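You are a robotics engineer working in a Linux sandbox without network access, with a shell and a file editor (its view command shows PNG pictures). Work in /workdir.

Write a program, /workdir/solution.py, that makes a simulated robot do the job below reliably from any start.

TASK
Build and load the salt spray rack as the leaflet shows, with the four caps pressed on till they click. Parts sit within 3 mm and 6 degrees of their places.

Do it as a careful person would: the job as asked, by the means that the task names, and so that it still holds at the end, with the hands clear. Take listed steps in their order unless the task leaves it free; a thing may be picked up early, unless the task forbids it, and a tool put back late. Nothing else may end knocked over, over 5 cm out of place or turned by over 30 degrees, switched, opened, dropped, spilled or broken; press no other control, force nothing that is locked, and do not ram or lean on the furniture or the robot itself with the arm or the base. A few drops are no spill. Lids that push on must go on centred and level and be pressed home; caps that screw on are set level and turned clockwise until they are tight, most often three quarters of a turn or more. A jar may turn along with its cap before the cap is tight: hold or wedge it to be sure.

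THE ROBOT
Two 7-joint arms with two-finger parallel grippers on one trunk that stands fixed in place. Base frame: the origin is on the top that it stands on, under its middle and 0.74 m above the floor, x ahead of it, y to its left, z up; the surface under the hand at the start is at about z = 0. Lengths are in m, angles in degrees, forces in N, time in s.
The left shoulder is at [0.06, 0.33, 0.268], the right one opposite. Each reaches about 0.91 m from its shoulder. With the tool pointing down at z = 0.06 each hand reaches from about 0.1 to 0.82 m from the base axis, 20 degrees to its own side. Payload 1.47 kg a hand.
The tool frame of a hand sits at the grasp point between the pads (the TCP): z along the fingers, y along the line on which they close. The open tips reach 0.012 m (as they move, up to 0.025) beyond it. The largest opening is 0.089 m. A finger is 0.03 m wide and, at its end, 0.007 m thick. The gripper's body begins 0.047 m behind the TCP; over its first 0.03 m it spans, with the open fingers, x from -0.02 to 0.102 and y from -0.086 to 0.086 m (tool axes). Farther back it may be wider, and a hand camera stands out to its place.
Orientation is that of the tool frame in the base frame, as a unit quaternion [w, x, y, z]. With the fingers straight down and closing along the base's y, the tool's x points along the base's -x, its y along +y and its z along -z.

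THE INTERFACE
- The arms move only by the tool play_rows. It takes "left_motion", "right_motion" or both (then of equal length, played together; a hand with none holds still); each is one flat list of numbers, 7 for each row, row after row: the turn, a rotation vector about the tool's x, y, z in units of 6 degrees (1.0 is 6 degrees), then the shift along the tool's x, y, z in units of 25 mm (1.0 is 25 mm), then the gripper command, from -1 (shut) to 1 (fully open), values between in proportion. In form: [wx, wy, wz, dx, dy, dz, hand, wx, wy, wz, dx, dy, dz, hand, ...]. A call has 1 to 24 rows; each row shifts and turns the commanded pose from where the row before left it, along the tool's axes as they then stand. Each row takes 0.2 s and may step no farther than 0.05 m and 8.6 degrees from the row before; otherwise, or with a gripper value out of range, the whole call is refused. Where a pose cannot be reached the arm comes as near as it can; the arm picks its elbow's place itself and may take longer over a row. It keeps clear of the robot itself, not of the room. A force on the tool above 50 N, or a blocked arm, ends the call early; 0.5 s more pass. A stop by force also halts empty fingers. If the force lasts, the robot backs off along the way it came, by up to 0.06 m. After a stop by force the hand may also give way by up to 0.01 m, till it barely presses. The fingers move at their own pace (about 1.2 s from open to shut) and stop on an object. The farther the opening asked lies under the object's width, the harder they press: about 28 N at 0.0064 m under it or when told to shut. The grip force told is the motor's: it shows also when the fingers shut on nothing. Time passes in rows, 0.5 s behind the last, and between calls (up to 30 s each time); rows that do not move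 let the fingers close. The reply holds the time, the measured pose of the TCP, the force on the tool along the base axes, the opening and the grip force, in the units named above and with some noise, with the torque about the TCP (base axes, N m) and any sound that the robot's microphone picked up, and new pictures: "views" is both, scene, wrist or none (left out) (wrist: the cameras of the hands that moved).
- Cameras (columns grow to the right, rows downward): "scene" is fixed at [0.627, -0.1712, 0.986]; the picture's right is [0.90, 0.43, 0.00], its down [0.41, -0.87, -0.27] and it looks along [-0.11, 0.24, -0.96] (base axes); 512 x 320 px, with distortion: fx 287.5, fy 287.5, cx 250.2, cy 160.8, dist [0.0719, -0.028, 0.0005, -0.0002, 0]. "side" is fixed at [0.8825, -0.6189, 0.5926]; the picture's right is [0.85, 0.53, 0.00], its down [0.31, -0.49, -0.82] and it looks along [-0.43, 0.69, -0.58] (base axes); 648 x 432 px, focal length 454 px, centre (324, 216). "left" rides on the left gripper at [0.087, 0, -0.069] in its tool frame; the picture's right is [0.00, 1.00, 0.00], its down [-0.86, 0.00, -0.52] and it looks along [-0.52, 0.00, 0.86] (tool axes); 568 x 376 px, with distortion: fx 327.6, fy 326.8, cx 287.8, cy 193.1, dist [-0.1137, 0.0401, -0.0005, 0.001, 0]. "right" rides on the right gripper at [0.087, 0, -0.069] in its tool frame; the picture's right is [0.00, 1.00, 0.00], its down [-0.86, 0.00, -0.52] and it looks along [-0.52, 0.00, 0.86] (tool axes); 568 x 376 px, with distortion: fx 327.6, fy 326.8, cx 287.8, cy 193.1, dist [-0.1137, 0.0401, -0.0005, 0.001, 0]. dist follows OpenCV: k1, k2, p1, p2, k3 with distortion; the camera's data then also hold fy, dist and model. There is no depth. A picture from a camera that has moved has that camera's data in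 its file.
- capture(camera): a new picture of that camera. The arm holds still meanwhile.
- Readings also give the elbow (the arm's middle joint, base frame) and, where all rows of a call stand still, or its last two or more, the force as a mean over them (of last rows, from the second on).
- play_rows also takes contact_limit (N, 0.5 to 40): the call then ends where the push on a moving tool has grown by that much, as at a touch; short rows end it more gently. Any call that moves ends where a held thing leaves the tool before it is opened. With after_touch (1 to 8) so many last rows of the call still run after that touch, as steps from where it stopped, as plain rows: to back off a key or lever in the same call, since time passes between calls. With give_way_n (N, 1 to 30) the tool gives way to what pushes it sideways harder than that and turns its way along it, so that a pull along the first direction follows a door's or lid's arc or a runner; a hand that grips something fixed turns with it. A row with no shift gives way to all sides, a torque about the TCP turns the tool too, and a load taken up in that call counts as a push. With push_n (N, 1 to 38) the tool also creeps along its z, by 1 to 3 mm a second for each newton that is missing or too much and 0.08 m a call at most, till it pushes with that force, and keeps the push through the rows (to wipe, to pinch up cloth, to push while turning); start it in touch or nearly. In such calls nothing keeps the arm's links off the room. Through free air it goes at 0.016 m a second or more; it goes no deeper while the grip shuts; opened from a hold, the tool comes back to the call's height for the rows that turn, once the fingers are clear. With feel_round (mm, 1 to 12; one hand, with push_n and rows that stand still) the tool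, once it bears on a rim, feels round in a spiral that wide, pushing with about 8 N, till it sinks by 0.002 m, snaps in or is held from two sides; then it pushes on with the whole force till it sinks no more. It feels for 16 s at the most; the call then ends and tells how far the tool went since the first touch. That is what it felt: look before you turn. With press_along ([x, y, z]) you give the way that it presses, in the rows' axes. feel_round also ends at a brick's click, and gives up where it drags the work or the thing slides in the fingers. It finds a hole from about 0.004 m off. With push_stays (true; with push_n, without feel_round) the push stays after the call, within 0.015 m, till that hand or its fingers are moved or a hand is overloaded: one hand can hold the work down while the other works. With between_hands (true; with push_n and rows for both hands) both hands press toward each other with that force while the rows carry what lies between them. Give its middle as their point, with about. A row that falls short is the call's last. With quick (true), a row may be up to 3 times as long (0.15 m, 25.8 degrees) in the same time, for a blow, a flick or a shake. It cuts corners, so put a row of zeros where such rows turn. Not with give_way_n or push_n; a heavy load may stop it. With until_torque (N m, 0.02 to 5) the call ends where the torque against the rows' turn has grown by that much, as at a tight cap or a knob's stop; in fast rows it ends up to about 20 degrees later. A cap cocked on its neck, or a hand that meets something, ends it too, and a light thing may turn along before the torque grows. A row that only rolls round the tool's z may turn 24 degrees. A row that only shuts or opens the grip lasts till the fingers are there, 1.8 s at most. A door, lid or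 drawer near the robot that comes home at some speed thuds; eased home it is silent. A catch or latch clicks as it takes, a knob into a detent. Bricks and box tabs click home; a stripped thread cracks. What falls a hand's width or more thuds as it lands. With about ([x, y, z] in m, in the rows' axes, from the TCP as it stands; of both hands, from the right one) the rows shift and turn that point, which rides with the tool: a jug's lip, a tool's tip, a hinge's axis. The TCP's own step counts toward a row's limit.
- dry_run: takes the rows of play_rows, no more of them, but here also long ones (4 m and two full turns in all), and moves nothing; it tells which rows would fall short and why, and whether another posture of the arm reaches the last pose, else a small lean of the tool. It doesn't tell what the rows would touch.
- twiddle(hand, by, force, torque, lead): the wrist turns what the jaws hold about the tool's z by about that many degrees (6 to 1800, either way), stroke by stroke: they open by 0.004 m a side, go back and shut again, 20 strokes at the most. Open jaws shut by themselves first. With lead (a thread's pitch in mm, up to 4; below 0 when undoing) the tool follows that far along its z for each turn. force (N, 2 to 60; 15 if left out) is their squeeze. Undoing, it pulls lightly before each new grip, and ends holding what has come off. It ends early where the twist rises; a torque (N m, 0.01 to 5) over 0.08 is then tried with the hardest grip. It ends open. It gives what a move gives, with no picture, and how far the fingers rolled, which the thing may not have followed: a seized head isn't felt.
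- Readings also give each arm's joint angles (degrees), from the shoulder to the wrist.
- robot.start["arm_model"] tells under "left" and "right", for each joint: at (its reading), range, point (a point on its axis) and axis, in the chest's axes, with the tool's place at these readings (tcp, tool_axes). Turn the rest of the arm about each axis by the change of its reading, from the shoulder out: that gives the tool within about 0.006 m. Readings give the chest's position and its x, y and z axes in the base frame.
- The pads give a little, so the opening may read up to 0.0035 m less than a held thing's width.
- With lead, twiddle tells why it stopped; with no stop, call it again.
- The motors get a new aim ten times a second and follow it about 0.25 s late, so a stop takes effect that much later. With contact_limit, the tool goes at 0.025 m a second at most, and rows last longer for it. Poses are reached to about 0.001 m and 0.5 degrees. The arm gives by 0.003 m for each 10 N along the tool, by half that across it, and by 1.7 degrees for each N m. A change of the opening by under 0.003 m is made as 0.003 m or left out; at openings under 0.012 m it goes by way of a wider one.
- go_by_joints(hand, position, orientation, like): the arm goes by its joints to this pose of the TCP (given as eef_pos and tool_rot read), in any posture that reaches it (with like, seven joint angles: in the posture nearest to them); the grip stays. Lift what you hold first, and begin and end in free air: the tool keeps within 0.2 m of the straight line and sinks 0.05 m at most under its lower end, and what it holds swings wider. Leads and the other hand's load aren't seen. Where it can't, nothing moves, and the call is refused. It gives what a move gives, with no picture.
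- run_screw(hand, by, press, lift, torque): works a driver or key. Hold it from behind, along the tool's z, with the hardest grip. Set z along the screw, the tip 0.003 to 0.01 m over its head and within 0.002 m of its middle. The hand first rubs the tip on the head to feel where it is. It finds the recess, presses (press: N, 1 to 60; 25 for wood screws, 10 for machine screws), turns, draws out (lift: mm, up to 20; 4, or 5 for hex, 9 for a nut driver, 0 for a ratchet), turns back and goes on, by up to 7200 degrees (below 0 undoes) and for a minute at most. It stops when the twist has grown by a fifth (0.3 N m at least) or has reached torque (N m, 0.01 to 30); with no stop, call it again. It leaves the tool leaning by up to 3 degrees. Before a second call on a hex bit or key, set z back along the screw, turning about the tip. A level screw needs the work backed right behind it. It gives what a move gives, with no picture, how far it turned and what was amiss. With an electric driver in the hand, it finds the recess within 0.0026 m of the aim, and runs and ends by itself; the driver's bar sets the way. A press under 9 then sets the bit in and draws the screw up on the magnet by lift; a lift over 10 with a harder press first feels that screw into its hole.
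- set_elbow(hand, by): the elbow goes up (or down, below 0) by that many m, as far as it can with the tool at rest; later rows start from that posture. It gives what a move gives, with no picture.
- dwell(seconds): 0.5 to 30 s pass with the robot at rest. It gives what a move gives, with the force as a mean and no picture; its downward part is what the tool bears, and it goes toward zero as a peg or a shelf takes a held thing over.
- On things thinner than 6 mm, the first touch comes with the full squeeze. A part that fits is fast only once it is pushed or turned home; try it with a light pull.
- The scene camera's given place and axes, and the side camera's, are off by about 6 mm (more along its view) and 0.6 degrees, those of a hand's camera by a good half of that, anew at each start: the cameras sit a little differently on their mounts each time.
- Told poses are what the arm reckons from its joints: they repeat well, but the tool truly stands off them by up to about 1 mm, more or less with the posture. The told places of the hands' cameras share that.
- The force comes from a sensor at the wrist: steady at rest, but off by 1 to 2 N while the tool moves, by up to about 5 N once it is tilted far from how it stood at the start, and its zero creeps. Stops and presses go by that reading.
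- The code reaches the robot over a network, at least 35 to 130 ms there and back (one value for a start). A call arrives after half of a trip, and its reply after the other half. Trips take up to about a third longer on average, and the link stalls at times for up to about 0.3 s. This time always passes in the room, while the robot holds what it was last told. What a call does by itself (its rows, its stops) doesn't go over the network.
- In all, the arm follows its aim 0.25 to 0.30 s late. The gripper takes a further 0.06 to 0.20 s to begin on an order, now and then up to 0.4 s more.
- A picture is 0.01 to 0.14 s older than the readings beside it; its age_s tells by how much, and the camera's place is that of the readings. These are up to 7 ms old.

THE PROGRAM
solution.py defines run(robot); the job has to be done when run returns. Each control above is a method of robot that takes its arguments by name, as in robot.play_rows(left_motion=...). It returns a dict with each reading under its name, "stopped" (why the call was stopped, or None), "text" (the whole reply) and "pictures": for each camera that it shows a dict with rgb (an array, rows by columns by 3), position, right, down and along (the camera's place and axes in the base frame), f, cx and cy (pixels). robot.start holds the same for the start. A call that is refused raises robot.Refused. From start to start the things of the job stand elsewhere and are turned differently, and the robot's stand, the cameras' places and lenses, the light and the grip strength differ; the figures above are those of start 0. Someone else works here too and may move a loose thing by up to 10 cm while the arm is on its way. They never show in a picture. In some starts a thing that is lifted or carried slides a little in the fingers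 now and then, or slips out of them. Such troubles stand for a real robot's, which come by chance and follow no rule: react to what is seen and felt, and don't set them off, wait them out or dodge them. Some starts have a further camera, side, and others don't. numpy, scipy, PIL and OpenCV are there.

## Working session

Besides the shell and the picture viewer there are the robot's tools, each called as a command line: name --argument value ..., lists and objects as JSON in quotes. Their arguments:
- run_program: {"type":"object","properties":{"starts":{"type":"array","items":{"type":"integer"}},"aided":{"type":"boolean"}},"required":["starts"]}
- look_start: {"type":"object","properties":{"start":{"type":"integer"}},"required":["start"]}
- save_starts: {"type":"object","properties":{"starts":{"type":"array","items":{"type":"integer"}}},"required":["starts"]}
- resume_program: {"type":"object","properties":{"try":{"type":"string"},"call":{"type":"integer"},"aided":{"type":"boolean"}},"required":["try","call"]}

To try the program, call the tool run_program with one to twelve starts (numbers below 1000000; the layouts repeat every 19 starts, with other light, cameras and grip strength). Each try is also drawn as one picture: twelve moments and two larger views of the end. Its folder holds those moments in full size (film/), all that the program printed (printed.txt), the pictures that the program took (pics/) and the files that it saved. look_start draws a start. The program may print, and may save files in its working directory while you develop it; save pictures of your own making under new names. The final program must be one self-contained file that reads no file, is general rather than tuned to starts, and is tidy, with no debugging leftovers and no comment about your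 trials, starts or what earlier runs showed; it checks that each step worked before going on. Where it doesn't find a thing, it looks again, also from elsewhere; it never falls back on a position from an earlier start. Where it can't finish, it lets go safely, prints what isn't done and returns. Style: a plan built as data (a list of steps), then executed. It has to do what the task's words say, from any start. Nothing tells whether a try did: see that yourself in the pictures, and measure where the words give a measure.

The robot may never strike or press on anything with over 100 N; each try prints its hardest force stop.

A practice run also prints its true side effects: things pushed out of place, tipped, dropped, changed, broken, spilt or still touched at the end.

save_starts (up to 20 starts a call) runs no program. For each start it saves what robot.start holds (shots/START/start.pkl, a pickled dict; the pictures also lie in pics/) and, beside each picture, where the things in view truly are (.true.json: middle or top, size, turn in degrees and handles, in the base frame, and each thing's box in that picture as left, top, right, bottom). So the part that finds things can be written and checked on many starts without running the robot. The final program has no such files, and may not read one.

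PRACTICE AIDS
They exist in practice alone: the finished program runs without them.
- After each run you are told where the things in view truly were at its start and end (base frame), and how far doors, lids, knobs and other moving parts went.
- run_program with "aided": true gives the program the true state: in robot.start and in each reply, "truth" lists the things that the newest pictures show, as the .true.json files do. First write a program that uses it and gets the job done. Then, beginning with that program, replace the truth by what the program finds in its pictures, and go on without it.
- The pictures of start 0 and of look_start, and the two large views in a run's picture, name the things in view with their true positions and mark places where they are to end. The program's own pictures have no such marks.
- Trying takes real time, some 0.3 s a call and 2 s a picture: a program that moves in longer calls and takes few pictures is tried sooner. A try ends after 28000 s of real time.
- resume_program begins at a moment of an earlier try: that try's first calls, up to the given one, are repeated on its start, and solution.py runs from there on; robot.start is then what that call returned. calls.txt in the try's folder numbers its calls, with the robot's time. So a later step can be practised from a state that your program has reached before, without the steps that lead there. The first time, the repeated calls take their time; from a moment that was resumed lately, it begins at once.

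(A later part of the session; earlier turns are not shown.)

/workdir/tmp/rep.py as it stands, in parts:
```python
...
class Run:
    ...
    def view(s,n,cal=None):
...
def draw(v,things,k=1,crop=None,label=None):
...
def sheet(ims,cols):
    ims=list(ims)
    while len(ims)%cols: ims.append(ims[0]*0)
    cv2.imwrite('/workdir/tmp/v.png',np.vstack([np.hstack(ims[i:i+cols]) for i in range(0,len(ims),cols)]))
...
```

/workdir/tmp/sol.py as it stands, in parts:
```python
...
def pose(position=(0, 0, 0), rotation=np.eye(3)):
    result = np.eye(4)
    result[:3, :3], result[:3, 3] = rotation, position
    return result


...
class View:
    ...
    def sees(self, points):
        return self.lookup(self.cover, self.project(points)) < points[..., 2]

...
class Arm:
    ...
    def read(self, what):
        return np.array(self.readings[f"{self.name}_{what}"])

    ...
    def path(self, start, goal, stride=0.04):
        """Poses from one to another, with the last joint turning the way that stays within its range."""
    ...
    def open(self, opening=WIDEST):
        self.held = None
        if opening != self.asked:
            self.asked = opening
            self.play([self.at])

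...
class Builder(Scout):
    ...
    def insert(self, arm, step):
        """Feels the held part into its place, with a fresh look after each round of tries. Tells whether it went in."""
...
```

```bash
cd /workdir && cat src/g_build.py
```

```text
# ------------------------------------------------------------------ building

HOVER = 0.036
PRESS_IN_GRASP, PRESS_WITH_TIPS = 17, 42      # N
SLOT_TRIES = [(0,), (0, -0.0012, 0.0012, -0.0024, 0.0024), (0, -0.0036, 0.0036, -0.0048, 0.0048)]


class Builder(Scout):
    """Takes the parts and builds them in."""

    def __init__(self, robot):
        super().__init__(robot)
        self.blocked = []       # tool poses at which a grasp came to nothing
        self.pressed = set()    # steps whose caps have been pressed home

    @property
    def undone(self):
        return [step for step in PLAN if step not in self.bench.built or step.kind is CAP and step not in self.pressed]

    def placings(self, arm, step, held):
        """The turns of a part about its axis in which this arm can put it in."""
        seat, lift = self.bench.seat(step), shift(z=step.kind.depth + HOVER)
        turns = [turn(Z, spin) for spin in range(0, 360, step.kind.period)]
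        return [spin for spin in turns if arm.reaches(seat @ spin @ inv(held)) and arm.reaches(lift @ seat @ spin @ inv(held))]

    def can_build(self, arm, step, grasp):
        straight = abs(grasp.lean) < 15 or step.kind is not CAP
        return grasp.role == "top" and straight and bool(self.placings(arm, step, inv(grasp.pose)))

    def tightness(self, arm, tool, opening, cloud):
        """The cost of bringing the open fingers down to a pose; infinite if more than their tips may brush something."""
        over = self.bench.tips_over_floor(tool, opening)
        rooms = []
        for lift, least in ((0, -0.003), (0.03, 0.003), (0.07, 0.003)):
            if over < -0.002 or (room := self.bench.room(arm, shift(z=lift) @ tool, opening, cloud)) < least:
                return np.inf
            rooms.append(room)
        return 1.5 * ramp(min(rooms), 0.012, 0) + 5 * ramp(min(rooms), 0.001, -0.003) + 3 * ramp(over, 0, -0.002)

    def choose_grasp(self, step, thing):
        """The best way to take a part, as (cost, arm, grasp, opening); the cost is infinite if there is none."""
        cloud, options, best = self.bench.cloud(thing), [], (np.inf, None, None, None)
        cloud = cloud[norm(cloud - thing.position, axis=1) < 0.3]
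        tools = thing.pose @ np.array([grasp.pose for grasp in thing.kind.grasps])
        for grasp, tool, tilt in zip(thing.kind.grasps, tools, angle(tools[:, :3, 2], -Z)):
            if tilt < 50:
                cost = {"top": 0, "foot": 3, "spare": 6}[grasp.role] + grasp.cost + tilt / 25
                cost += 2 * sum(norm(tool[:3, 3] - bad[:3, 3]) < 0.02 and abs(tool[:3, 1] @ bad[:3, 1]) > 0.8 for bad in self.blocked)
                options += [(cost + norm(tool[:3, 3] - arm.shoulder) + 0.1 * (arm is not self.active), arm, grasp, tool)
                            for arm in self.arms]
        for cost, arm, grasp, tool in sorted(options, key=lambda option: option[0]):
            if cost < best[0] and arm.reaches(tool) and arm.reaches(shift(z=0.04) @ tool):
                cost += arm.strain(tool) + 2 * (grasp.role == "top" and not self.can_build(arm, step, grasp))
                for opening, narrow in ((grasp.width + 0.016, 0), (grasp.width + 0.008, 0.6)):
                    if cost + narrow < best[0]:
                        total = cost + narrow + self.tightness(arm, tool, opening, cloud)
                        best = min(best, (total, arm, grasp, opening), key=lambda choice: choice[0])
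        return best

    def see_held(self, arm, view, slack):
        """Corrects where the held part is taken to be in the hand."""
        seen = self.bench.track(Thing(arm.held.kind, view.tool @ arm.held.pose), [view], slack, frame=view.tool)
        if seen.score > 0.4:
            arm.held.pose = inv(view.tool) @ seen.pose
        return seen

    def close_on(self, arm, thing, grasp):
        """Shuts the fingers on a part. Tells whether they have it."""
        arm.shut()
        if abs(arm.opening - grasp.width) > min(0.004, grasp.width * 0.6):
            return False
        off = difference(arm.measured, thing.pose @ grasp.pose)
        arm.held = Thing(thing.kind, nudged(np.eye(4), off * (1, 0, 1, 0, 1, 0)) @ inv(grasp.pose))
        arm.grasp = grasp
        arm.rested = np.eye(4) if grasp.role == "top" else pose(rotation=thing.pose[:3, :3])
        return True

    def take(self, step, thing):
        """Picks a loose part up and gives the arm that has it."""
        _, arm, grasp, opening = self.choose_grasp(step, thing)
        if not arm:
            raise DeadEnd(f"there is no room to take the {thing.kind.name}")
        tool = thing.pose @ grasp.pose
        top = apply(thing.pose, thing.kind.vertices)[:, 2].max()
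        above = shift(z=top + 0.022 + finger_reach(opening) - tool[2, 3])
        arm.asked = opening
        if not self.travel(arm, above @ tool):
            self.blocked.append(tool)
            raise Trouble(f"there is no way to the {thing.kind.name}")
        seen = self.bench.track(thing, [arm.look()], LEVEL)
        if seen.score < 0.35 or norm(seen.position - thing.position) > 0.004:
            raise Trouble(f"the {thing.kind.name} has moved")
        thing.pose = seen.pose
        tool = thing.pose @ grasp.pose
        arm.hone(above @ tool)
        arm.move(tool, contact_limit=4)
        if arm.measured[2, 3] - tool[2, 3] > 0.0025 or not self.close_on(arm, thing, grasp):
            arm.open(opening)
            arm.move(above @ tool)
            self.blocked.append(tool)
            raise Trouble(f"the fingers did not get hold of the {thing.kind.name}")
        self.bench.loose.remove(thing)
        arm.move(shift(z=0.018) @ arm.at, 0.01)
        return arm

    def let_go(self, arm):
        """Opens the fingers just enough and draws them off upward. Gives the part as it was left."""
        thing = arm.load
        arm.open(arm.grasp.width + 0.011)
        top = apply(thing.pose, thing.kind.vertices)[:, 2].max()
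        arm.move(shift(z=max(top + 0.045 + finger_reach(arm.asked) - arm.at[2, 3], 0.02)) @ arm.at, 0.02)
        return thing

    def set_down(self, arm):
        """Puts the held part on a bare place of the board, where it can be taken up again well."""
        bench, kind = self.bench, arm.held.kind
        resting, cloud, options = shift(z=-Thing(kind, arm.rested).foot) @ arm.rested, bench.cloud(), []
        for spot, yaw in product(bench.free_spots(self.arms)[::2], range(0, 360, 45)):
            thing = Thing(kind, pose(spot) @ turn(Z, yaw) @ resting)
            tool = thing.pose @ inv(arm.held.pose)
            if arm.reaches(tool) and bench.room(arm, tool, arm.grasp.width + 0.016, cloud, arm.held) > 0.01:
                options.append((self.choose_grasp(bench.next_step(kind), thing)[0] + arm.strain(tool), tool))
            if len(options) == 16:
                break
        for _, tool in sorted(options, key=lambda option: option[0]):
            if self.travel(arm, shift(z=0.015) @ tool):
                arm.move(shift(z=-0.008) @ tool, 0.0025, contact_limit=3)
                return bench.loose.append(self.let_go(arm))
        raise Trouble("there is no bare place on the board")

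    def second_holds(self, giver, step):
        """The holds on a held part's top that leave room for the giving hand, each with its cost."""
        taker, kind = self.partner(giver), giver.held.kind
        holds, leaning = ([grasp for grasp in kind.grasps if grasp.role == "top" and abs(grasp.lean) == lean] for lean in (0, 12))
        if kind is not CAP and not any(self.can_build(taker, step, grasp) for grasp in holds):
            holds = [grasp for grasp in leaning if self.can_build(taker, step, grasp)] or holds
        tips = FINGER_SKIN + (giver.opening - 0.022) / 2 * Y * np.sign(FINGER_SKIN)
        hand = apply(inv(giver.held.pose), np.vstack([HAND_SKIN, tips]))
        for grasp in holds:
            gap = distance(HAND + fingers(grasp.width) + fingers(grasp.width + 0.012), apply(inv(grasp.pose), hand)).min()
            if gap > 0:
                yield grasp, grasp.cost + ramp(gap, 0.008, 0) + 1.5 * ramp(gap, 0.002, 0)

    def meetings(self, giver, step):
        """Poses in which a part can change hands, as (giver's pose, taker's grasp), the best first."""
        taker, cloud, holds = self.partner(giver), self.bench.cloud(), list(self.second_holds(giver, step))
        for spot, height in product(self.bench.free_spots(self.arms)[::8][:3], (0.17, 0.21, 0.26)):
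            options = []
            for tilt, twist in product((45, 65, 90), range(-135, 136, 15)):
                tool = giver.untwisted(spot + height * Z, apply(turn(X, -tilt * giver.side), -Z)) @ turn(Z, twist)
                for grasp, cost in holds:
                    other = tool @ giver.held.pose @ grasp.pose
                    if other[2, 2] < 0.1 and other[1, 2] * giver.side > 0.3 and giver.reaches(tool) and taker.reaches(other):
                        cost += giver.strain(tool) + taker.strain(other) + abs(other[0, 2]) + abs(other[2, 2] - tool[2, 2])
                        options.append((cost, tool, other, grasp))
            for _, tool, other, grasp in sorted(options, key=lambda option: option[0])[:12]:
                if min(self.bench.room(giver, tool, 0.03, cloud, giver.held), self.bench.room(taker, other, 0.04, cloud)) > 0.02:
                    yield tool, grasp

    def hand_over(self, giver, step):
        """Has the other hand take the part by its top, and gives that arm."""
        taker, back = self.partner(giver), shift(z=-0.045)
        for tool, grasp in islice(self.meetings(giver, step), 6):
            taker.asked = grasp.width + 0.012
            if self.travel(giver, tool) and self.travel(taker, giver.load.pose @ grasp.pose @ back, alone=False):
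                break
        else:
            raise Trouble("the hands find no place to meet")
        self.see_held(giver, giver.look(), (0.7, 0.5, 2, 0.3, 3, 0.3))
        view, thing = taker.look(), giver.load
        view.allow_for([Thing(Kind("fingers", ANY, fingers(giver.opening)[:4]), giver.measured)])
        seen = Thing(thing.kind, thing.pose)
        fit([seen], [view], (2, 2, 0.7, 1, 1, 1), (7, 5, 4, 3, 2, 2), view.tool)
        thing = seen if seen.score > 0.5 else thing
        taker.hone(thing.pose @ grasp.pose @ shift(z=-0.03))
        if not taker.move(thing.pose @ grasp.pose, contact_limit=3):
            taker.move(taker.at @ shift(z=-0.001))
        if not self.close_on(taker, thing, grasp):
            taker.open(grasp.width + 0.012)
            taker.move(taker.at @ back)
            raise Trouble(f"the {taker.name} hand did not get hold of the {thing.kind.name}")
        giver.open(giver.grasp.width + 0.014)
        giver.move(giver.at @ shift(z=-0.07), 0.02)
        self.park(giver)
        return taker

    def aim(self, arm, step):
        """Looks at the part in the hand and at what is to take it. Tells whether that was found."""
        bench, view = self.bench, arm.look()
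        held = self.see_held(arm, view, (0.3, 0.5, 3, 0.3, 2, 0.3))
        seat = bench.seat(step)
        socket = Thing(step.kind.socket, seat)
        view.allow_for(bench.things + [held])
        fit([socket], [view], (3, 3, 0.2, 0.1, 0.1, 0.5), (10, 8, 6, 4, 3, 2, 2))
        if socket.score > 0.5:
            bench.carry_rack(socket.pose @ inv(seat))
        return socket.score > 0.5

    def press(self, arm, most):
        """Pushes down in steps, keeping the yielding arm over the spot, till there is a click or that much force."""
        spot, idle, clicks = arm.measured, arm.read("ft_force")[2], arm.clicks
        while arm.clicks == clicks and arm.at[2, 3] > spot[2, 3] - 0.05:
            missing, now = most - abs(arm.read("ft_force")[2] - idle), arm.measured
            nudge = (spot - now)[:3, 3] * (1, 1, 0) - Z * np.clip(missing * 0.0005, 0.001, 0.003)
            if missing < 1.5 or not arm.move(pose(arm.at[:3, 3] + nudge, spot[:3, :3] @ now[:3, :3].T @ arm.at[:3, :3])):
                break
        arm.move(shift(z=0.001) @ arm.measured, 0.01)

    def hover(self, arm, step):
        """Brings the held part over its place, or a rail beside it so as to see the posts. Gives the part's turn."""
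        seat, cloud = self.bench.seat(step), self.bench.cloud()

        def cost(spin):
            tool = seat @ shift(z=0.006) @ spin @ inv(arm.held.pose)
            facing = unit((seat[:3, 3] - self.bench.base.position) * (1, 1, 0)) @ tool[:3, 0]
            return arm.strain(tool) + 3 * ramp(self.bench.room(arm, tool, arm.grasp.width + 0.011, cloud), 0.012, -0.004) - 0.3 * facing

        for spin in sorted(self.placings(arm, step, arm.held.pose), key=cost)[:4]:
            tool = seat @ shift(z=step.kind.depth + HOVER) @ spin @ inv(arm.held.pose)
            if self.travel(arm, shift(x=0.06) @ tool @ shift(x=0.05) if step.kind is RAIL else tool):
                return spin
        raise Trouble("there is no way to the place")

    def lower(self, arm, step):
        """Lowers the held part till it bears on something. Tells whether it is in its socket then."""
        kind, level = step.kind, self.bench.seat(step)[2, 3]
        arm.move(shift(z=level - arm.load.position[2] - 0.006) @ arm.at, 0.0025, contact_limit=3 if kind is COUPON else 6)
        if kind is CAP:
            self.press(arm, PRESS_IN_GRASP)
        return arm.load.position[2] - level < kind.depth - 0.006

    def feel_in(self, arm, step, spin, offset):
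        """Tries the held part in its socket, and feels round for that if need be. Tells whether it went in."""
        def tool(lift):
            return self.bench.seat(step) @ shift(0, offset, step.kind.depth + lift) @ spin @ inv(arm.held.pose)

        if norm((arm.at - tool(0))[:2, 3]) > 0.01:
            arm.move(tool(HOVER), 0.03)
        if arm.move(tool(0.005), contact_limit=6):
            arm.hone(tool(0.005))
            if self.lower(arm, step):
                return True
            if step.kind is not COUPON:
                arm.feel_round()
                if self.lower(arm, step):
                    return True
        arm.move(shift(z=0.008) @ arm.at)
        return False

    def insert(self, arm, step):
        """Feels the held part into its place, with a fresh look after each round of tries. Tells whether it went in."""
        for offsets in SLOT_TRIES:
            spin = self.hover(arm, step)
            if not self.aim(arm, step):
                self.find_rack()
                spin = self.hover(arm, step)
                self.aim(arm, step)
            if any(self.feel_in(arm, step, spin, offset) for offset in (offsets if step.kind is COUPON else (0,))):
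                return True
        return False

    def press_home(self, step):
        """Presses a cap that sits on its post with the tips of the shut fingers, twice if it doesn't click at once."""
        cloud, top = self.bench.cloud(), self.bench.seat(step)[:3, 3] + (0.0085 + finger_reach(0)) * Z
        options = [(arm, pose(top) @ turn(Z, yaw) @ POINTING_DOWN) for arm in self.arms for yaw in range(0, 360, 15)]
        options.sort(key=lambda option: option[0].strain(option[1]) + norm(option[0].at - option[1]) / 4 + (option[0] is not self.active))
        for arm, tool in options:
            above = shift(z=0.016) @ tool
            if arm.reaches(tool) and self.bench.room(arm, above, 0, cloud) > 0.01 and self.travel(arm, shift(z=0.02) @ above):
                break
        else:
            raise Trouble("there is no way to press the cap")
        arm.open(0)
        clicks = arm.clicks
        for _ in range(2):
            if arm.clicks == clicks:
                arm.hone(above)
                arm.move(shift(z=-0.006) @ tool, 0.0025, contact_limit=5)
                self.press(arm, PRESS_WITH_TIPS)
        self.pressed.add(step)
        arm.move(shift(z=0.045) @ tool)
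        arm.open(0.035)
        self.verify(step, [arm.look()])

    def sight(self, step, views):
        """The part of a step as the views show it in or over its seat, and how far it is from having sunk in."""
        kind, seat, tries = step.kind, self.bench.seat(step), []
        for view in views:
            view.allow_for(self.bench.others(self.bench.built.get(step)))
        foot = shift(z=kind.vertices[:, 2].min())
        lifts = np.arange(0, kind.depth + 0.003, 0.005) if len(views) > 1 else (0,)
        for lift, lean in product(lifts, (0, -3.5, 3.5) if kind is COUPON else (0,)):
            tries.append(Thing(kind, shift(z=lift) @ seat @ foot @ turn(Y, lean) @ inv(foot)))
            fit(tries[-1:], views, (1.5, 1.5, 2, 1, 1, 3) if len(views) > 1 else (1.5, 1.5, 0.5, 0.5, 0.5, 3))
        seen = max(tries, key=lambda thing: thing.score - 10 * abs(thing.position[2] - seat[2, 3]))
        off = seen.position - seat[:3, 3]
        return seen, max(abs(off[2]) * (0.6 if kind is COUPON else 1), norm(off[:2]) * 0.6, angle(seen.axis, Z) * 0.0005)

    def verify(self, step, views):
        """Books a step as done if its part is seen in its seat, from close by if these views leave a doubt."""
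        bench = self.bench
        for doubts in range(3):
            seen, off = self.sight(step, views)
            if doubts == 2 or seen.score > 0.55 and off < (0.0025 if len(views) > 1 else 0.0015):
                break
            if doubts:
                self.find_rack()
            views = self.look_around(bench.seat(step)[:3, 3], 0.20, 2 + doubts, bench.built.get(step))
        bench.built.pop(step, None)
        if seen.score < 0.35 or off > 0.003:
            self.pressed.discard(step)
        if seen.score > 0.35 and (off < 0.003 or step.kind is CAP and angle(seen.axis, Z) < 8):
            bench.built[step] = Thing(step.kind, bench.seat(step))
        elif seen.score > 0.5:
            bench.loose.append(seen)
        else:
            self.hunt(step.kind, seen.position)

    def inspect(self):
        """Checks that all that was built in is still in place."""
        views = self.find_rack()
        for step in list(self.bench.built):
            covered = step.kind is POST and any(s.kind is RAIL and s.place[0] == step.place[0] for s in self.bench.built)
            if not covered:
                self.verify(step, views)

    def attempt(self, step):
        """Brings a part nearer to its place, or into it."""
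        if step in self.bench.built:
            return self.press_home(step)
        parts = [thing for thing in self.bench.loose if thing.kind is step.kind]
        if not parts:
            return self.verify(step, [])
        thing = min(parts, key=lambda thing: self.choose_grasp(step, thing)[0] - thing.score / 2)
        self.examine(thing)
        arm = self.take(step, thing)
        if arm.grasp.role == "foot":
            arm = self.hand_over(arm, step)
            if step.kind is CAP:
                return self.set_down(arm)
        if not self.can_build(arm, step, arm.grasp):
            return self.set_down(arm)
        clicks = arm.clicks
        if not self.insert(arm, step):
            self.set_down(arm)
            self.inspect()
            return self.verify(step, [])
        self.let_go(arm)
        if arm.clicks > clicks:
            self.pressed.add(step)
        return self.verify(step, [] if step.kind is COUPON else [arm.look()])

    def mend(self, trouble):
        """Brings the hands and what is known back into order after something went wrong."""
        if isinstance(trouble, Lost):
            self.bench.loose.remove(trouble.thing)
            self.hunt(trouble.thing.kind, trouble.thing.position)
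        for arm in self.arms:
            if arm.held and isinstance(trouble, Dropped):
                kind, spot = arm.held.kind, arm.load.position
                arm.open(max(arm.grasp.width + 0.011, 0.03))
                self.hunt(kind, spot)
                if self.bench.built:
                    self.inspect()
            elif arm.held:
                self.set_down(arm)

    def advance(self):
        """Works on the first step that is not done. Tells whether all are, and a last look agrees."""
        if self.undone:
            self.attempt(self.undone[0])
            return False
        self.inspect()
        return not self.undone

    def persist(self, action, tries):
        """Repeats an action, mending what goes wrong, till it returns True. If it gets no farther, gives the reason."""
        trouble, reason, spent = None, "it would not go into place", Counter()
        while spent[len(self.undone)] < tries:
            spent[len(self.undone)] += 1
            try:
                pending, trouble = trouble, None
                if pending:
                    self.mend(pending)
                if action():
                    return None
            except (Trouble, self.arms[0].robot.Refused) as error:
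                trouble = reason = error
                spent[len(self.undone)] += 3 * isinstance(error, DeadEnd)
        return reason


def run(robot):
    builder, offsets = Builder(robot), iter((0, 0.02, -0.03))
    reason = builder.persist(lambda: builder.survey(next(offsets)) or True, 3) or builder.persist(builder.advance, 12)
    builder.persist(lambda: builder.mend(None) or True, 2)
    for arm in builder.arms:
        builder.park(arm)
    undone = "; ".join(step.text for step in builder.undone)
    print(f"Not done ({reason}): {undone}" if undone else "The rack is built and loaded.")
```

```bash
cd /workdir && cat lg.sh build.sh tmp/rep.py tmp/wp.py; for r in 133 139 142 144 148 151; do echo == $r; grep -n "INJECTED\|!!" runs/019_start$r/log.txt | cut -c1-150 | head -24; done
```

```text
#!/bin/sh
# lg.sh RUN FROM TO [maxlines]
d=$(ls -d /workdir/runs/*$1* | tail -1)
awk -v a=$2 -v b=$3 '$1>=a && $1<=b' $d/log.txt | grep -v 'hone\|feel_in\|< take\|> aim\|< aim True\|> verify\|> examine' | sed 's/  */ /g; s/stopped in row [0-9]* ([a-z]* hand): /STOP /' | cut -c1-${5:-135} | head -${4:-100}
#!/bin/sh
# ./build.sh            dev build into solution.py ;  ./build.sh dev 'PY'  with extra python settings (RESUME, CALL, UNTIL, DROPS)
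# ./build.sh final      clean solution.py ;  ./build.sh x  only tmp/sol.py
cd /workdir && cat src/[a-z]_*.py > tmp/sol.py
if [ "$1" = final ]; then cp tmp/sol.py solution.py; elif [ -z "$1" ] || [ "$1" = dev ]; then (cat tmp/sol.py; echo; echo "$2"; cat dev.py) > solution.py; fi
"""Replay of a run's pictures: R=Run('runs/008_start57'); v=R.view(67)"""
import sys; sys.path.insert(0,'/workdir/tmp')
from geo import *
import os,re
import sol as S
np.set_printoptions(precision=1,suppress=True,linewidth=200)
KINDS={k.name:k for k in (S.BASE,S.LEAFLET,S.COUPON,S.POST,S.RAIL,S.CAP,S.BLACK_BOLT,S.YELLOW_BOLT)}
class Run:
    def __init__(s,d):
        if not os.path.isdir(d): d=sorted(glob.glob(f'/workdir/runs/*{d}*'))[-1]
        s.d=d; s.start=int(re.search(r'start(\d+)',d).group(1))
        st=sorted(glob.glob(d+'/state_*.json'),key=lambda f:int(re.findall(r'\d+',f)[-1]))
        pics=sorted([f for f in glob.glob(d+'/pics/*.png') if not os.path.basename(f).startswith('000') and ('left' in f or 'right' in f)],key=lambda f:int(os.path.basename(f).split('_')[0]))
        pics=pics[len(pics)-len(st):]
        s.files={int(re.findall(r'\d+',a)[-1]):(a,b) for a,b in zip(st,pics)}
    def state(s,n): return json.load(open(s.files[n][0]))
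    def view(s,n,cal=None):
        m=s.state(n); p=load(s.files[n][1]); c=S.Camera()
        if cal is not None:
            hand='left' if 'left' in s.files[n][1] else 'right'
            m2=s.state([k for k in s.files if hand in s.files[k][1]][-1]); m['error'],m['gains']=m2['error'],m2['gains']
        c.error=np.array(m['error']); c.gains=np.float32(m['gains'])
        v=S.View(p,c,np.array(m['mount']),m['opening']); v.n=n; v.m=m; v.hand='left' if 'left' in s.files[n][1] else 'right'
        v.things=[S.Thing(KINDS[k],np.array(P)) for k,P in m['things']]
        v.held=m['held'] and S.Thing(KINDS[m['held'][0]],v.tool@np.array(m['held'][1]))
        return v
def draw(v,things,k=1,crop=None,label=None):
    im=np.clip(v.rgb,0,255).astype('u1')[:,:,::-1].copy()
    im=cv2.resize(im,None,fx=k,fy=k,interpolation=cv2.INTER_CUBIC)
    for t in things:
        P,n,o,c=S.find_edges(t,v,2)
        for q,oo,cc in zip(v.project(P),o,c):
            cv2.circle(im,tuple(np.int32((q+.5)*k)),0,(0,255,0) if cc>.5 and abs(oo)<1.2 else (0,0,255),1)
    if crop is not None:
        c,w,h=crop; q=np.int32(v.project(np.array(c,float))*k)
        im=cv2.copyMakeBorder(im,h,h,w,w,0); q=np.int32(np.clip(q,0,(568*k,376*k))); im=im[q[1]+h//2:q[1]+h//2+h,q[0]+w//2:q[0]+w//2+w].copy()
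    cv2.putText(im,label or str(v.n),(3,14),0,.5,(0,0,255),1)
    return im
def sheet(ims,cols):
    ims=list(ims)
    while len(ims)%cols: ims.append(ims[0]*0)
    cv2.imwrite('/workdir/tmp/v.png',np.vstack([np.hstack(ims[i:i+cols]) for i in range(0,len(ims),cols)]))
if __name__=='__main__':
    R=Run(sys.argv[1]); cols=int(sys.argv[2]); k=float(sys.argv[3]); out=[]
    for n in sys.argv[4:]:
        v=R.view(int(n)); out.append(draw(v,[t for t in v.things if t.kind is not S.LEAFLET]+([v.held] if v.held else []),k))
    sheet(out,cols)
"""builder from a saved state"""
from rep import *
def from_pkl(path):
    d=pickle.load(open(path,'rb')); st=pickle.load(open('/workdir/shots/0/start.pkl','rb'))
    class Rob: start=st
    b=S.Builder(Rob); B=b.bench; T=lambda t:S.Thing(KINDS[t[0]],t[1],t[2],S.COUPON.rests[0].looks if t[3] else None)
    B.base,B.leaflet,B.loose,B.clutter=T(d['base']),T(d['leaflet']),[T(t) for t in d['loose']],d['clutter']
    B.built={S.PLAN[i]:S.Thing(S.PLAN[i].kind,B.seat(S.PLAN[i])) for i in d['built']}
    B.mat=S.Thing(S.MAT,d['mat'][1]); B.at_first=d['at_first']
    for a,s in zip(b.arms,d['arms']): a.camera.error,a.camera.gains,a.mount,a.shoulder,a.asked=s
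    return b
== 133
30:  86    INJECTED DROP coupon [414.3 167.8 165. ]
31:  86   !! insert injected coupon
224: 367    INJECTED DROP rail [454.  48. 157.]
225: 367   !! insert injected rail
274: 430   !! take there is no room to take the rail
280: 437   !! take there is no room to take the rail
286: 443   !! take there is no room to take the rail
== 139
29:  85    INJECTED DROP coupon [401.5 260.5 103.7]
30:  85   !! insert injected coupon
41: 114   !! take the coupon has moved
59: 154   !! hand_over the right hand did not get hold of the coupon
62: 158   !! set_down the coupon left the fingers
89: 202   !! examine the coupon is not where it was
126: 248   !! examine the coupon is not where it was
167: 294   !! examine the coupon is not where it was
319: 444   !! examine the coupon is not where it was
380: 497   !! take there is no room to take the coupon
== 142
31:  86    INJECTED DROP coupon [369.8  83.2 165. ]
32:  86   !! insert injected coupon
61: 197   !! take the fingers did not get hold of the coupon
75: 224   !! set_down the coupon left the fingers
90: 258   !! take the fingers did not get hold of the coupon
115: 313   !! take the fingers did not get hold of the coupon
128: 339   !! take the fingers did not get hold of the coupon
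153: 394   !! take the fingers did not get hold of the coupon
165: 418   !! take the fingers did not get hold of the coupon
178: 442   !! take the fingers did not get hold of the coupon
== 144
31:  83    INJECTED DROP coupon [435.6 -62.  165. ]
32:  83   !! insert injected coupon
45: 154   !! examine the coupon is not where it was
55: 183   !! examine the coupon is not where it was
71: 256   !! take the coupon has moved
75: 268   !! examine the coupon is not where it was
82: 286   !! examine the coupon is not where it was
94: 310   !! take the coupon has moved
102: 322   !! take the coupon has moved
106: 333   !! examine the coupon is not where it was
113: 352   !! examine the coupon is not where it was
127: 456   !! examine the coupon is not where it was
131: 464   !! hunt the right arm was stopped on its way
== 148
30:  86    INJECTED DROP coupon [371.9  71.3 165. ]
31:  86   !! insert injected coupon
47: 193   !! examine the coupon is not where it was
54: 211   !! examine the coupon is not where it was
62: 231   !! examine the coupon is not where it was
71: 258   !! examine the coupon is not where it was
85: 366   !! examine the coupon is not where it was
155: 426   !! examine the coupon is not where it was
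166: 492   !! examine the coupon is not where it was
175: 510   !! take there is no room to take the coupon
== 151
316: 463    INJECTED DROP cap [559.  -79.4 110.6]
317: 463   !! insert injected cap
411: 613    INJECTED DROP black bolt [352.7 101.  162.5]
412: 613   !! insert injected black bolt
473: 700   !! take the fingers did not get hold of the yellow bolt
512: 754   !! take the yellow bolt left the fingers
548: 791   !! take the fingers did not get hold of the yellow bolt
```

```bash
cd /workdir && ./lg.sh 019_start142 86 345 90 170; cat runs/019_start142/printed.txt | tail -3
```

```text
 86 . l [389.8 -51.4 200.4] F [-0.1, 0.2, 0.0] w 0.0108 thud 
 86 INJECTED DROP coupon [369.8 83.2 165. ]
 86 !! insert injected coupon
 86 > mend injected coupon
 87 > hunt coupon [389.8 -51.1 165.4]
 98 adopt coupon none
 98 adopt UNMATCHED TRUTH [398. 94. 20.] t90
 109 adopt coupon none
 109 adopt UNMATCHED TRUTH [398. 94. 20.] t90
 143 adopt coupon[398.4 93.5 21.9] t88 s0.78
 143 > attempt coupon into the slot
 152 < examine coupon[396.9 94.6 20.6] t88 s0.90
 152 > take coupon into the slot coupon[396.9 94.6 20.6] t88 s0.90
 152 choose_grasp 7.7 left spare/12 c0.5 open86
 157 track coupon [v157] d[ 0.5 0.8 -0.5] r[-0. 0. -0.3] s0.69
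 162 . l [396.9 92.9 38. ] F [-0.2, -0.1, -0.1] w 0.0856 
 164 close_on True left spare/12 w70.0 F26.9 off[-0.3 -0. 0.2] tw52
 165 > set_down left
 171 . l [421.3 281.9 37.6] F [-0.6, -0.2, 0.1] w 0.07 STOP the force on the too
 173 > attempt coupon into the slot
 183 < examine coupon[420. 277.9 14.5] t92 s0.72
 183 > take coupon into the slot coupon[420. 277.9 14.5] t92 s0.72
 183 choose_grasp 3.7 left foot/0 c0.0 open66
 188 track coupon [v188] d[ 0.9 1.4 -0.3] r[ 0. -0. 2.8] s0.63
 193 . l [431.6 281.7 36.7] F [-0.4, 0.2, 0.0] w 0.066 
 195 close_on False left foot/0 w0.0 F19.6 off[-0.5 -0.2 1.1] tw-5
 197 !! take the fingers did not get hold of the coupon
 197 > mend the fingers did not get hold of the coupon
 197 > attempt coupon into the slot
 208 < examine coupon[422.8 258. 11.6] t91 s0.89
 208 > take coupon into the slot coupon[422.8 258. 11.6] t91 s0.89
 208 choose_grasp 6.6 left spare/0 c0.0 open86
 214 track coupon [v214] d[-1.2 2.5 -0.6] r[-0.2 -0. 0.2] s0.69
 219 . l [421.4 260.3 28.4] F [-0.2, 0.0, 0.0] w 0.086 
 221 close_on True left spare/0 w70.0 F26.9 off[-0.7 0.3 0.8] tw78
 222 > set_down left
 224 . l [421.8 261. 55.7] F [-0.4, -0.3, 0.1] w 0.0 STOP the held thing left 
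 224 !! set_down the coupon left the fingers
 224 > mend the coupon left the fingers
 225 > hunt coupon [421.5 261.6 37.3]
 235 adopt coupon[421.7 258.1 12.1] t90 s0.76
 235 > attempt coupon into the slot
 244 < examine coupon[420.5 258.3 11.9] t89 s0.64
 244 > take coupon into the slot coupon[420.5 258.3 11.9] t89 s0.64
 244 choose_grasp 6.9 left spare/0 c0.0 open86
 249 track coupon [v249] d[ 0.6 1.9 -0.7] r[-0.2 0. -0. ] s0.64
 254 . l [419.7 260.3 29.1] F [-0.4, 0.0, -0.2] w 0.086 
 255 . l [418.7 259.4 35.7] F [-10.8, 1.1, 16.8] w 0.04 
 256 . l [418. 259.6 35.8] F [-14.6, 0.8, 21.0] w 0.0376 
 256 close_on False left spare/0 w37.6 F27.2 off[-0.5 -2.5 7. ] tw77
 258 !! take the fingers did not get hold of the coupon
 258 > mend the fingers did not get hold of the coupon
 258 > attempt coupon into the slot
 269 < examine coupon[450.7 257.9 11.8] t90 s0.66
 269 > take coupon into the slot coupon[450.7 257.9 11.8] t90 s0.66
 269 choose_grasp 6.6 left spare/0 c0.0 open86
 274 track coupon [v274] d[ 0.3 2.2 -0.6] r[-0.2 -0. 0.2] s0.57
 279 . l [450.6 260. 28.8] F [-0.1, 0.1, 0.1] w 0.086 
 281 close_on True left spare/0 w70.0 F27.0 off[-0.3 -0.1 0.4] tw78
 282 > set_down left
 287 . l [420.7 280.9 29.1] F [-0.1, -0.1, 0.0] w 0.07 STOP the force on the too
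 289 > attempt coupon into the slot
 299 < examine coupon[421.8 282.2 11.4] t90 s0.64
 299 > take coupon into the slot coupon[421.8 282.2 11.4] t90 s0.64
 299 choose_grasp 3.4 left foot/0 c0.0 open66
 304 track coupon [v304] d[ 0.6 -0.2 0.1] r[ 0.2 0.2 -0.3] s0.61
 309 . l [413.3 289.3 33.7] F [0.0, 0.1, 0.0] w 0.066 
 310 . l [414. 289.4 37.1] F [-2.2, -0.9, 10.0] w 0.0 
 311 . l [414. 289.4 37.1] F [-2.1, -1.0, 10.0] w 0.0 
 311 close_on False left foot/0 w0.0 F22.1 off[-0.8 -0.3 3.5] tw37
 313 !! take the fingers did not get hold of the coupon
 313 > mend the fingers did not get hold of the coupon
 313 > attempt coupon into the slot
 324 < examine coupon[422.7 281.7 11.1] t91 s0.81
 324 > take coupon into the slot coupon[422.7 281.7 11.1] t91 s0.81
 324 choose_grasp 5.5 left foot/0 c0.0 open66
 330 track coupon [v330] d[-0.3 0.3 0.1] r[ 0.1 0.1 -0.1] s0.71
 335 . l [413.6 290.2 34.1] F [-0.2, 0.0, 0.1] w 0.066 
 336 . l [416.3 290.4 37.2] F [1.6, 1.8, 6.4] w 0.0 
 337 . l [416.3 290.4 37.2] F [1.4, 1.7, 6.3] w 0.0 
 337 close_on False left foot/0 w0.0 F21.8 off[-1.3 1.8 3.7] tw36
 339 !! take the fingers did not get hold of the coupon
 339 > mend the fingers did not get hold of the coupon
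 339 > attempt coupon into the slot
Not done (the fingers did not get hold of the coupon): coupon into the slot; near right post into the base; near left post into the base; far right post into the base; far left post into the base; near rail onto its posts; far rail onto its posts; near right cap pressed on; near left cap pressed on; far right cap pressed on; far left cap pressed on; black bolt into the near rail; yellow bolt into the near rail; yellow bolt into the far rail; black bolt into the far rail
calls 445 pics 71 t 630.9 real 833 ['86:injected coupon', '197:the fingers did not get hold of the coupon', '224:the coupon left the fingers', '258:the fingers did not get hold of the coupon', '313:the fingers did not get hold of the coupon', '339:the fingers did not get hold of the coupon', '394:the fingers did not get hold of the coupon', '418:the fingers did not get hold of the coupon', '442:the fingers did not get hold of the coupon']
```

```bash
cd /workdir && ./lg.sh 019_start144 83 330 70 170; ./build.sh x; python3 -c "
import sys; sys.path.insert(0,'tmp')
from rep import *
R=Run('019_start144'); print(sorted(R.files))"
```

```text
 83 . l [441.9 -99.9 200. ] F [0.1, 0.2, -0.3] w 0.0108 thud 
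 83 INJECTED DROP coupon [435.6 -62. 165. ]
 83 !! insert injected coupon
 83 > mend injected coupon
 84 > hunt coupon [ 441.9 -100.7 165.4]
 95 adopt coupon none
 95 adopt UNMATCHED TRUTH [476. -41. 36.] t90
 105 set_elbow right
 106 adopt coupon none
 106 adopt UNMATCHED TRUTH [476. -41. 36.] t90
 140 adopt coupon[ 241.2 -581.8 35.2] t0 s0.44
 140 adopt UNMATCHED TRUTH [476. -41. 36.] t90
 140 > attempt coupon into the slot
 153 set_elbow right
 154 !! examine the coupon is not where it was
 154 > mend the coupon is not where it was
 154 > hunt coupon [ 241.2 -581.8 35.2]
 163 adopt coupon none
 163 adopt UNMATCHED TRUTH [476. -41. 36.] t90
 173 adopt coupon[ -1.5 -687.6 31.6] t2 s0.48
 173 adopt UNMATCHED TRUTH [476. -41. 36.] t90
 173 > attempt coupon into the slot
 182 set_elbow right
 183 !! examine the coupon is not where it was
 183 > mend the coupon is not where it was
 183 > hunt coupon [ -1.5 -687.6 31.6]
 192 adopt coupon none
 192 adopt UNMATCHED TRUTH [476. -41. 36.] t90
 202 adopt coupon none
 202 adopt UNMATCHED TRUTH [476. -41. 36.] t90
 237 adopt coupon[ 344.4 -314.4 45.3] t0 s0.31
 237 adopt UNMATCHED TRUTH [476. -41. 36.] t90
 237 > attempt coupon into the slot
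 250 set_elbow right
 251 < examine coupon[ 332.2 -301.7 34.9] t0 s0.29
 251 > take coupon into the slot coupon[ 332.2 -301.7 34.9] t0 s0.29
 251 choose_grasp 8.2 right top/12 c0.5 open11
 256 track coupon [v256] d[ 1.1 0.2 -0. ] r[ 0. 0. -1.6] s0.15
 256 !! take the coupon has moved
 256 > mend the coupon has moved
 256 > attempt coupon into the slot
 268 !! examine the coupon is not where it was
 268 > mend the coupon is not where it was
 268 > hunt coupon [ 332.2 -301.7 34.9]
 277 adopt coupon[ 470.6 -206.7 35.7] t90 s0.33
 277 adopt UNMATCHED TRUTH [476. -41. 36.] t90
 277 > attempt coupon into the slot
 286 !! examine the coupon is not where it was
 286 > mend the coupon is not where it was
 286 > hunt coupon [ 470.6 -206.7 35.7]
 296 adopt coupon[ 341.6 -249. 45.1] t1 s0.49
 296 adopt UNMATCHED TRUTH [476. -41. 36.] t90
 296 > attempt coupon into the slot
 302 set_elbow right
 306 < examine coupon[ 332.8 -284.4 34.4] t1 s0.26
 306 > take coupon into the slot coupon[ 332.8 -284.4 34.4] t1 s0.26
 306 choose_grasp 14.5 right spare/-24 c1.5 open11
 310 track coupon [v310] d[ 0.6 -0.2 0. ] r[-0. -0. -1.8] s0.28
 310 !! take the coupon has moved
 310 > mend the coupon has moved
 310 > attempt coupon into the slot
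 318 < examine coupon[ 337.3 -281.5 32.9] t3 s0.71
 318 > take coupon into the slot coupon[ 337.3 -281.5 32.9] t3 s0.71
 318 choose_grasp 3.3 right top/0 c0.0 open11
 322 track coupon [v322] d[ 2.4 -0.5 0. ] r[-0. 0.1 4.3] s0.34
 322 !! take the coupon has moved
 322 > mend the coupon has moved
 322 > attempt coupon into the slot
[7, 10, 13, 17, 20, 26, 29, 32, 36, 39, 43, 46, 49, 55, 58, 61, 67, 70, 74, 87, 92, 95, 98, 101, 106, 109, 112, 115, 119, 122, 127, 130, 133, 137, 140, 146, 149, 154, 157, 160, 163, 167, 170, 173, 176, 179, 183, 186, 189, 192, 196, 199, 202, 206, 209, 212, 216, 219, 224, 227, 230, 234, 237, 243, 246, 251, 256, 261, 264, 268, 271, 274, 277, 280, 283, 286, 290, 293, 296, 299, 303, 306, 310, 315, 318, 322, 326, 330, 333, 336, 339, 343, 346, 349, 352, 355, 358, 361, 364, 367, 371, 374, 377, 380, 384, 387, 392, 395, 398, 402, 405, 411, 414, 417, 421, 424, 430, 433, 436, 440, 443, 448, 451, 456, 459, 462]
```

```bash
cd /workdir && python3 tmp/rep.py 019_start144 3 0.9 87 92 95 98 101 106
```

```text
(no output)
```

View /workdir/tmp/v.png

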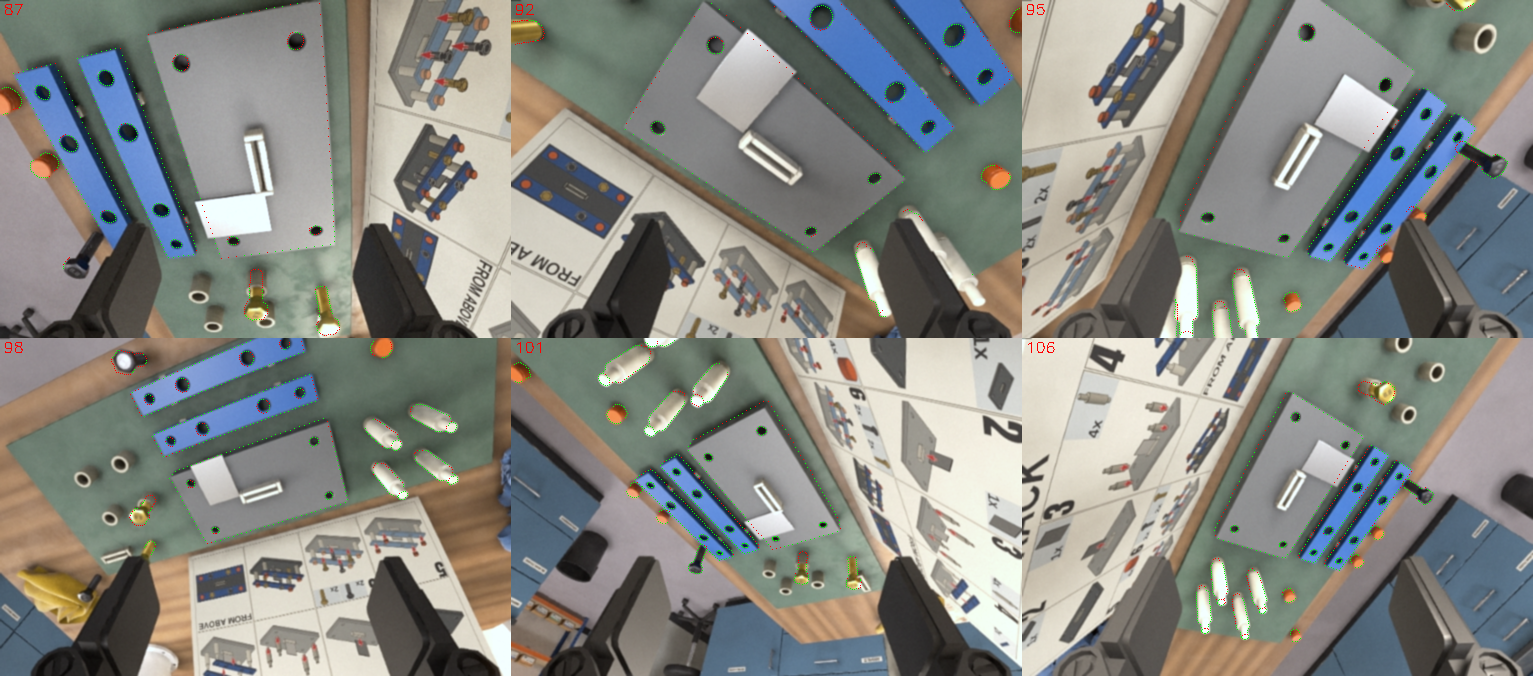

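```bash
cd /workdir && cat > tmp/t30.py <<'E'
from rep import *
ims=[]
for run,(lo,hi),c in (('019_start142',(86,153),(.397,.094,.02)),('019_start142',(198,330),(.422,.27,.012)),('019_start139',(86,115),None),('019_start139',(159,200),(.387,.083,.036)),('019_start148',(86,140),(.378,.136,.035)),('019_start133',(86,140),None)):
    R=Run(run); ns=[n for n in sorted(R.files) if lo<n<=hi]
    if c is None:
        L=open(R.d+'/log.txt').read()
        m=[l for l in L.split('\n') if 'adopt coupon[' in l and int(l.split()[0])>lo][0]
        c=np.array(re.findall(r'-?\d+\.?\d*',m.split('coupon[')[1].split(']')[0]),float)/1e3
    k=0
    for n in ns:
        v=R.view(n)
        if v.sees(np.array([c]))[0] and k<9:
            d=np.linalg.norm(v.pose[:3,3]-c); ims.append(draw(v,[],d/0.28,(c,170,150),f'{run[-3:]} {n}')); k+=1
    while k<9: ims.append(ims[0]*0); k+=1
sheet(ims,9)
E
cd tmp && python3 t30.py
```

```text
(no output)
```

View /workdir/tmp/v.png

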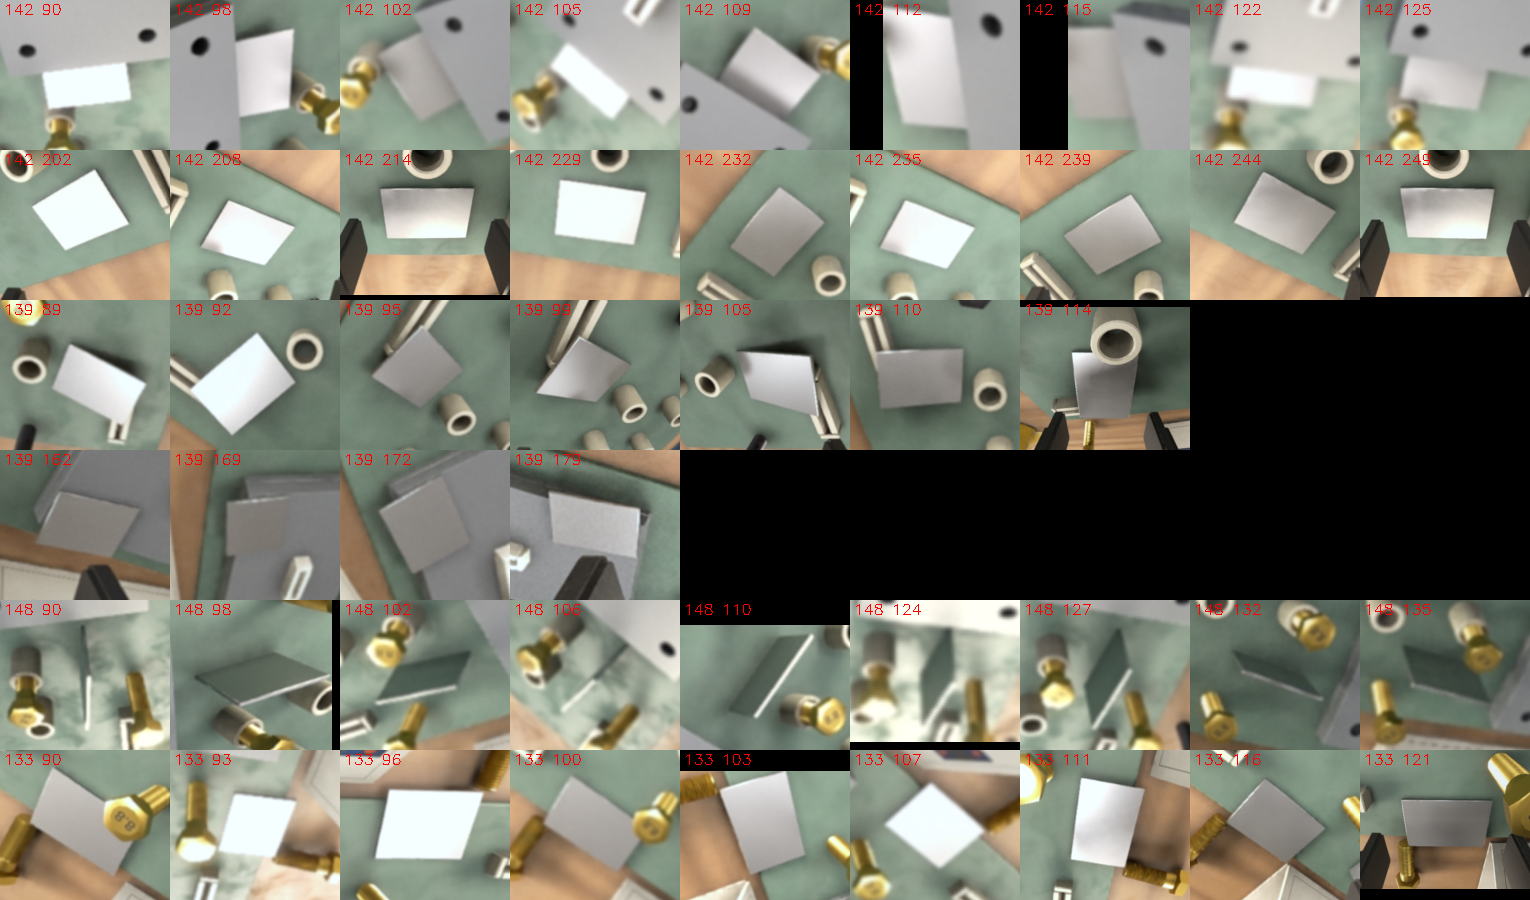

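```bash
cd /workdir && ./lg.sh 019_start139 85 160 50 170; echo; ./lg.sh 019_start133 86 175 50 170
```

```text
 85 INJECTED DROP coupon [401.5 260.5 103.7]
 85 !! insert injected coupon
 85 > mend injected coupon
 86 > hunt coupon [410.4 198.4 165.5]
 95 adopt coupon[431.6 265.4 14.3] t90 s0.36
 95 adopt UNMATCHED TRUTH [421. 269. 21.] t105
 95 > attempt coupon into the slot
 110 < examine coupon[419.4 266.6 17.6] t99 s0.64
 110 > take coupon into the slot coupon[419.4 266.6 17.6] t99 s0.64
 110 choose_grasp 6.0 left foot/-12 c0.5 open66
 114 track coupon [v114] d[-0.3 1.3 0.4] r[-0. 0. 0.4] s0.32
 114 !! take the coupon has moved
 114 > mend the coupon has moved
 114 > attempt coupon into the slot
 125 < examine coupon[420.7 268. 21. ] t106 s0.74
 125 > take coupon into the slot coupon[420.7 268. 21. ] t106 s0.74
 125 choose_grasp 5.2 left foot/0 c0.0 open66
 130 track coupon [v130] d[-0.9 0.4 -0.1] r[-0. -0.1 0. ] s0.42
 135 . l [414.5 269.9 45.7] F [-0.1, 0.1, 0.1] w 0.0656 
 137 close_on True left foot/0 w50.0 F26.9 off[0.1 0.6 0.4] tw2
 138 > hand_over left coupon into the slot
 144 track coupon [v144] d[-0.5 0.4 -0.4] r[-0.1 2. 0.3] s0.86
 148 . r [385.3 109.4 218.2] F [0.3, 1.7, -0.5] w 0.0148 thud STOP the held thing left 
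 150 . r [382.9 131.4 196.6] F [0.3, 1.8, -0.6] w 0.0148 
 152 close_on False right top/0 w0.0 F22.8 off[-0. -0.3 -0.4] tw38
 154 !! hand_over the right hand did not get hold of the coupon
 154 > mend the right hand did not get hold of the coupon
 154 > set_down left
 158 !! set_down the coupon left the fingers
 158 > mend the coupon left the fingers
 159 > hunt coupon [382.6 212. 143. ]

 86 . l [432.1 49. 199.9] F [0.3, 0.2, -0.1] w 0.0109 thud 
 86 INJECTED DROP coupon [414.3 167.8 165. ]
 86 !! insert injected coupon
 86 > mend injected coupon
 87 > hunt coupon [432.2 49. 165. ]
 96 adopt coupon none
 96 adopt UNMATCHED TRUTH [367. 210. 12.] t90
 107 adopt coupon[366.3 209.2 12.3] t89 s0.89
 107 > attempt coupon into the slot
 116 < examine coupon[366.8 209.3 11.6] t89 s0.89
 116 > take coupon into the slot coupon[366.8 209.3 11.6] t89 s0.89
 116 choose_grasp 7.2 left spare/0 c0.0 open86
 121 track coupon [v121] d[-1.1 -0.3 0.1] r[-0. -0.1 -0.2] s0.80
 124 . l [365.7 208.8 29.3] F [0.4, -0.1, -0.1] w 0.086 
 126 close_on True left spare/0 w70.0 F27.1 off[-0.3 0.1 0.4] tw-22
 127 > set_down left
 132 . l [481.4 319.7 29.6] F [0.2, -0.2, 0.1] w 0.07 STOP the force on the too
 134 > attempt coupon into the slot
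 144 < examine coupon[481.7 318.6 11.9] t89 s0.62
 144 > take coupon into the slot coupon[481.7 318.6 11.9] t89 s0.62
 144 choose_grasp 4.2 left foot/0 c0.0 open66
 149 track coupon [v149] d[-0.5 -0.4 -0.4] r[-0. -0.1 -0.5] s0.77
 154 . l [472.3 309.8 32.7] F [0.6, -0.4, 0.1] w 0.066 
 156 close_on True left foot/0 w50.0 F27.1 off[-0.2 0.4 -0.3] tw-49
 157 > hand_over left coupon into the slot
 164 track coupon [v164] d[-1. 0.3 1. ] r[-0.1 -0.3 0.1] s0.76
 170 . r [ 554. -228.6 196.1] F [0.5, -0.2, 0.5] w 0.0151 
 172 close_on True right top/0 w3.2 F25.3 off[0. 0.3 0.4] tw-8
```

```bash
cd /workdir && sed -n 140,156p runs/019_start139/calls.txt | cut -c1-220; python3 -c "
import sys; sys.path.insert(0,'tmp')
from rep import *
R=Run('019_start139'); print([n for n in sorted(R.files) if 125<n<165])
sheet([draw(R.view(n),[R.view(n).held] if R.view(n).held else [],1.3) for n in sorted(R.files) if 140<n<150],2)"
```

```text
140 228.8 s play_rows
141 234.2 s play_rows
142 234.3 s dry_run
143 239.1 s play_rows
144 239.2 s capture
145 239.3 s capture
146 240.3 s play_rows
147 241.1 s play_rows
148 241.8 s play_rows
149 242.6 s play_rows
150 244.4 s play_rows
151 245.6 s play_rows
152 246.5 s play_rows
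153 247.7 s play_rows
154 248.7 s play_rows
155 249.7 s dry_run
156 254.5 s play_rows
[130, 144, 145, 162]
```

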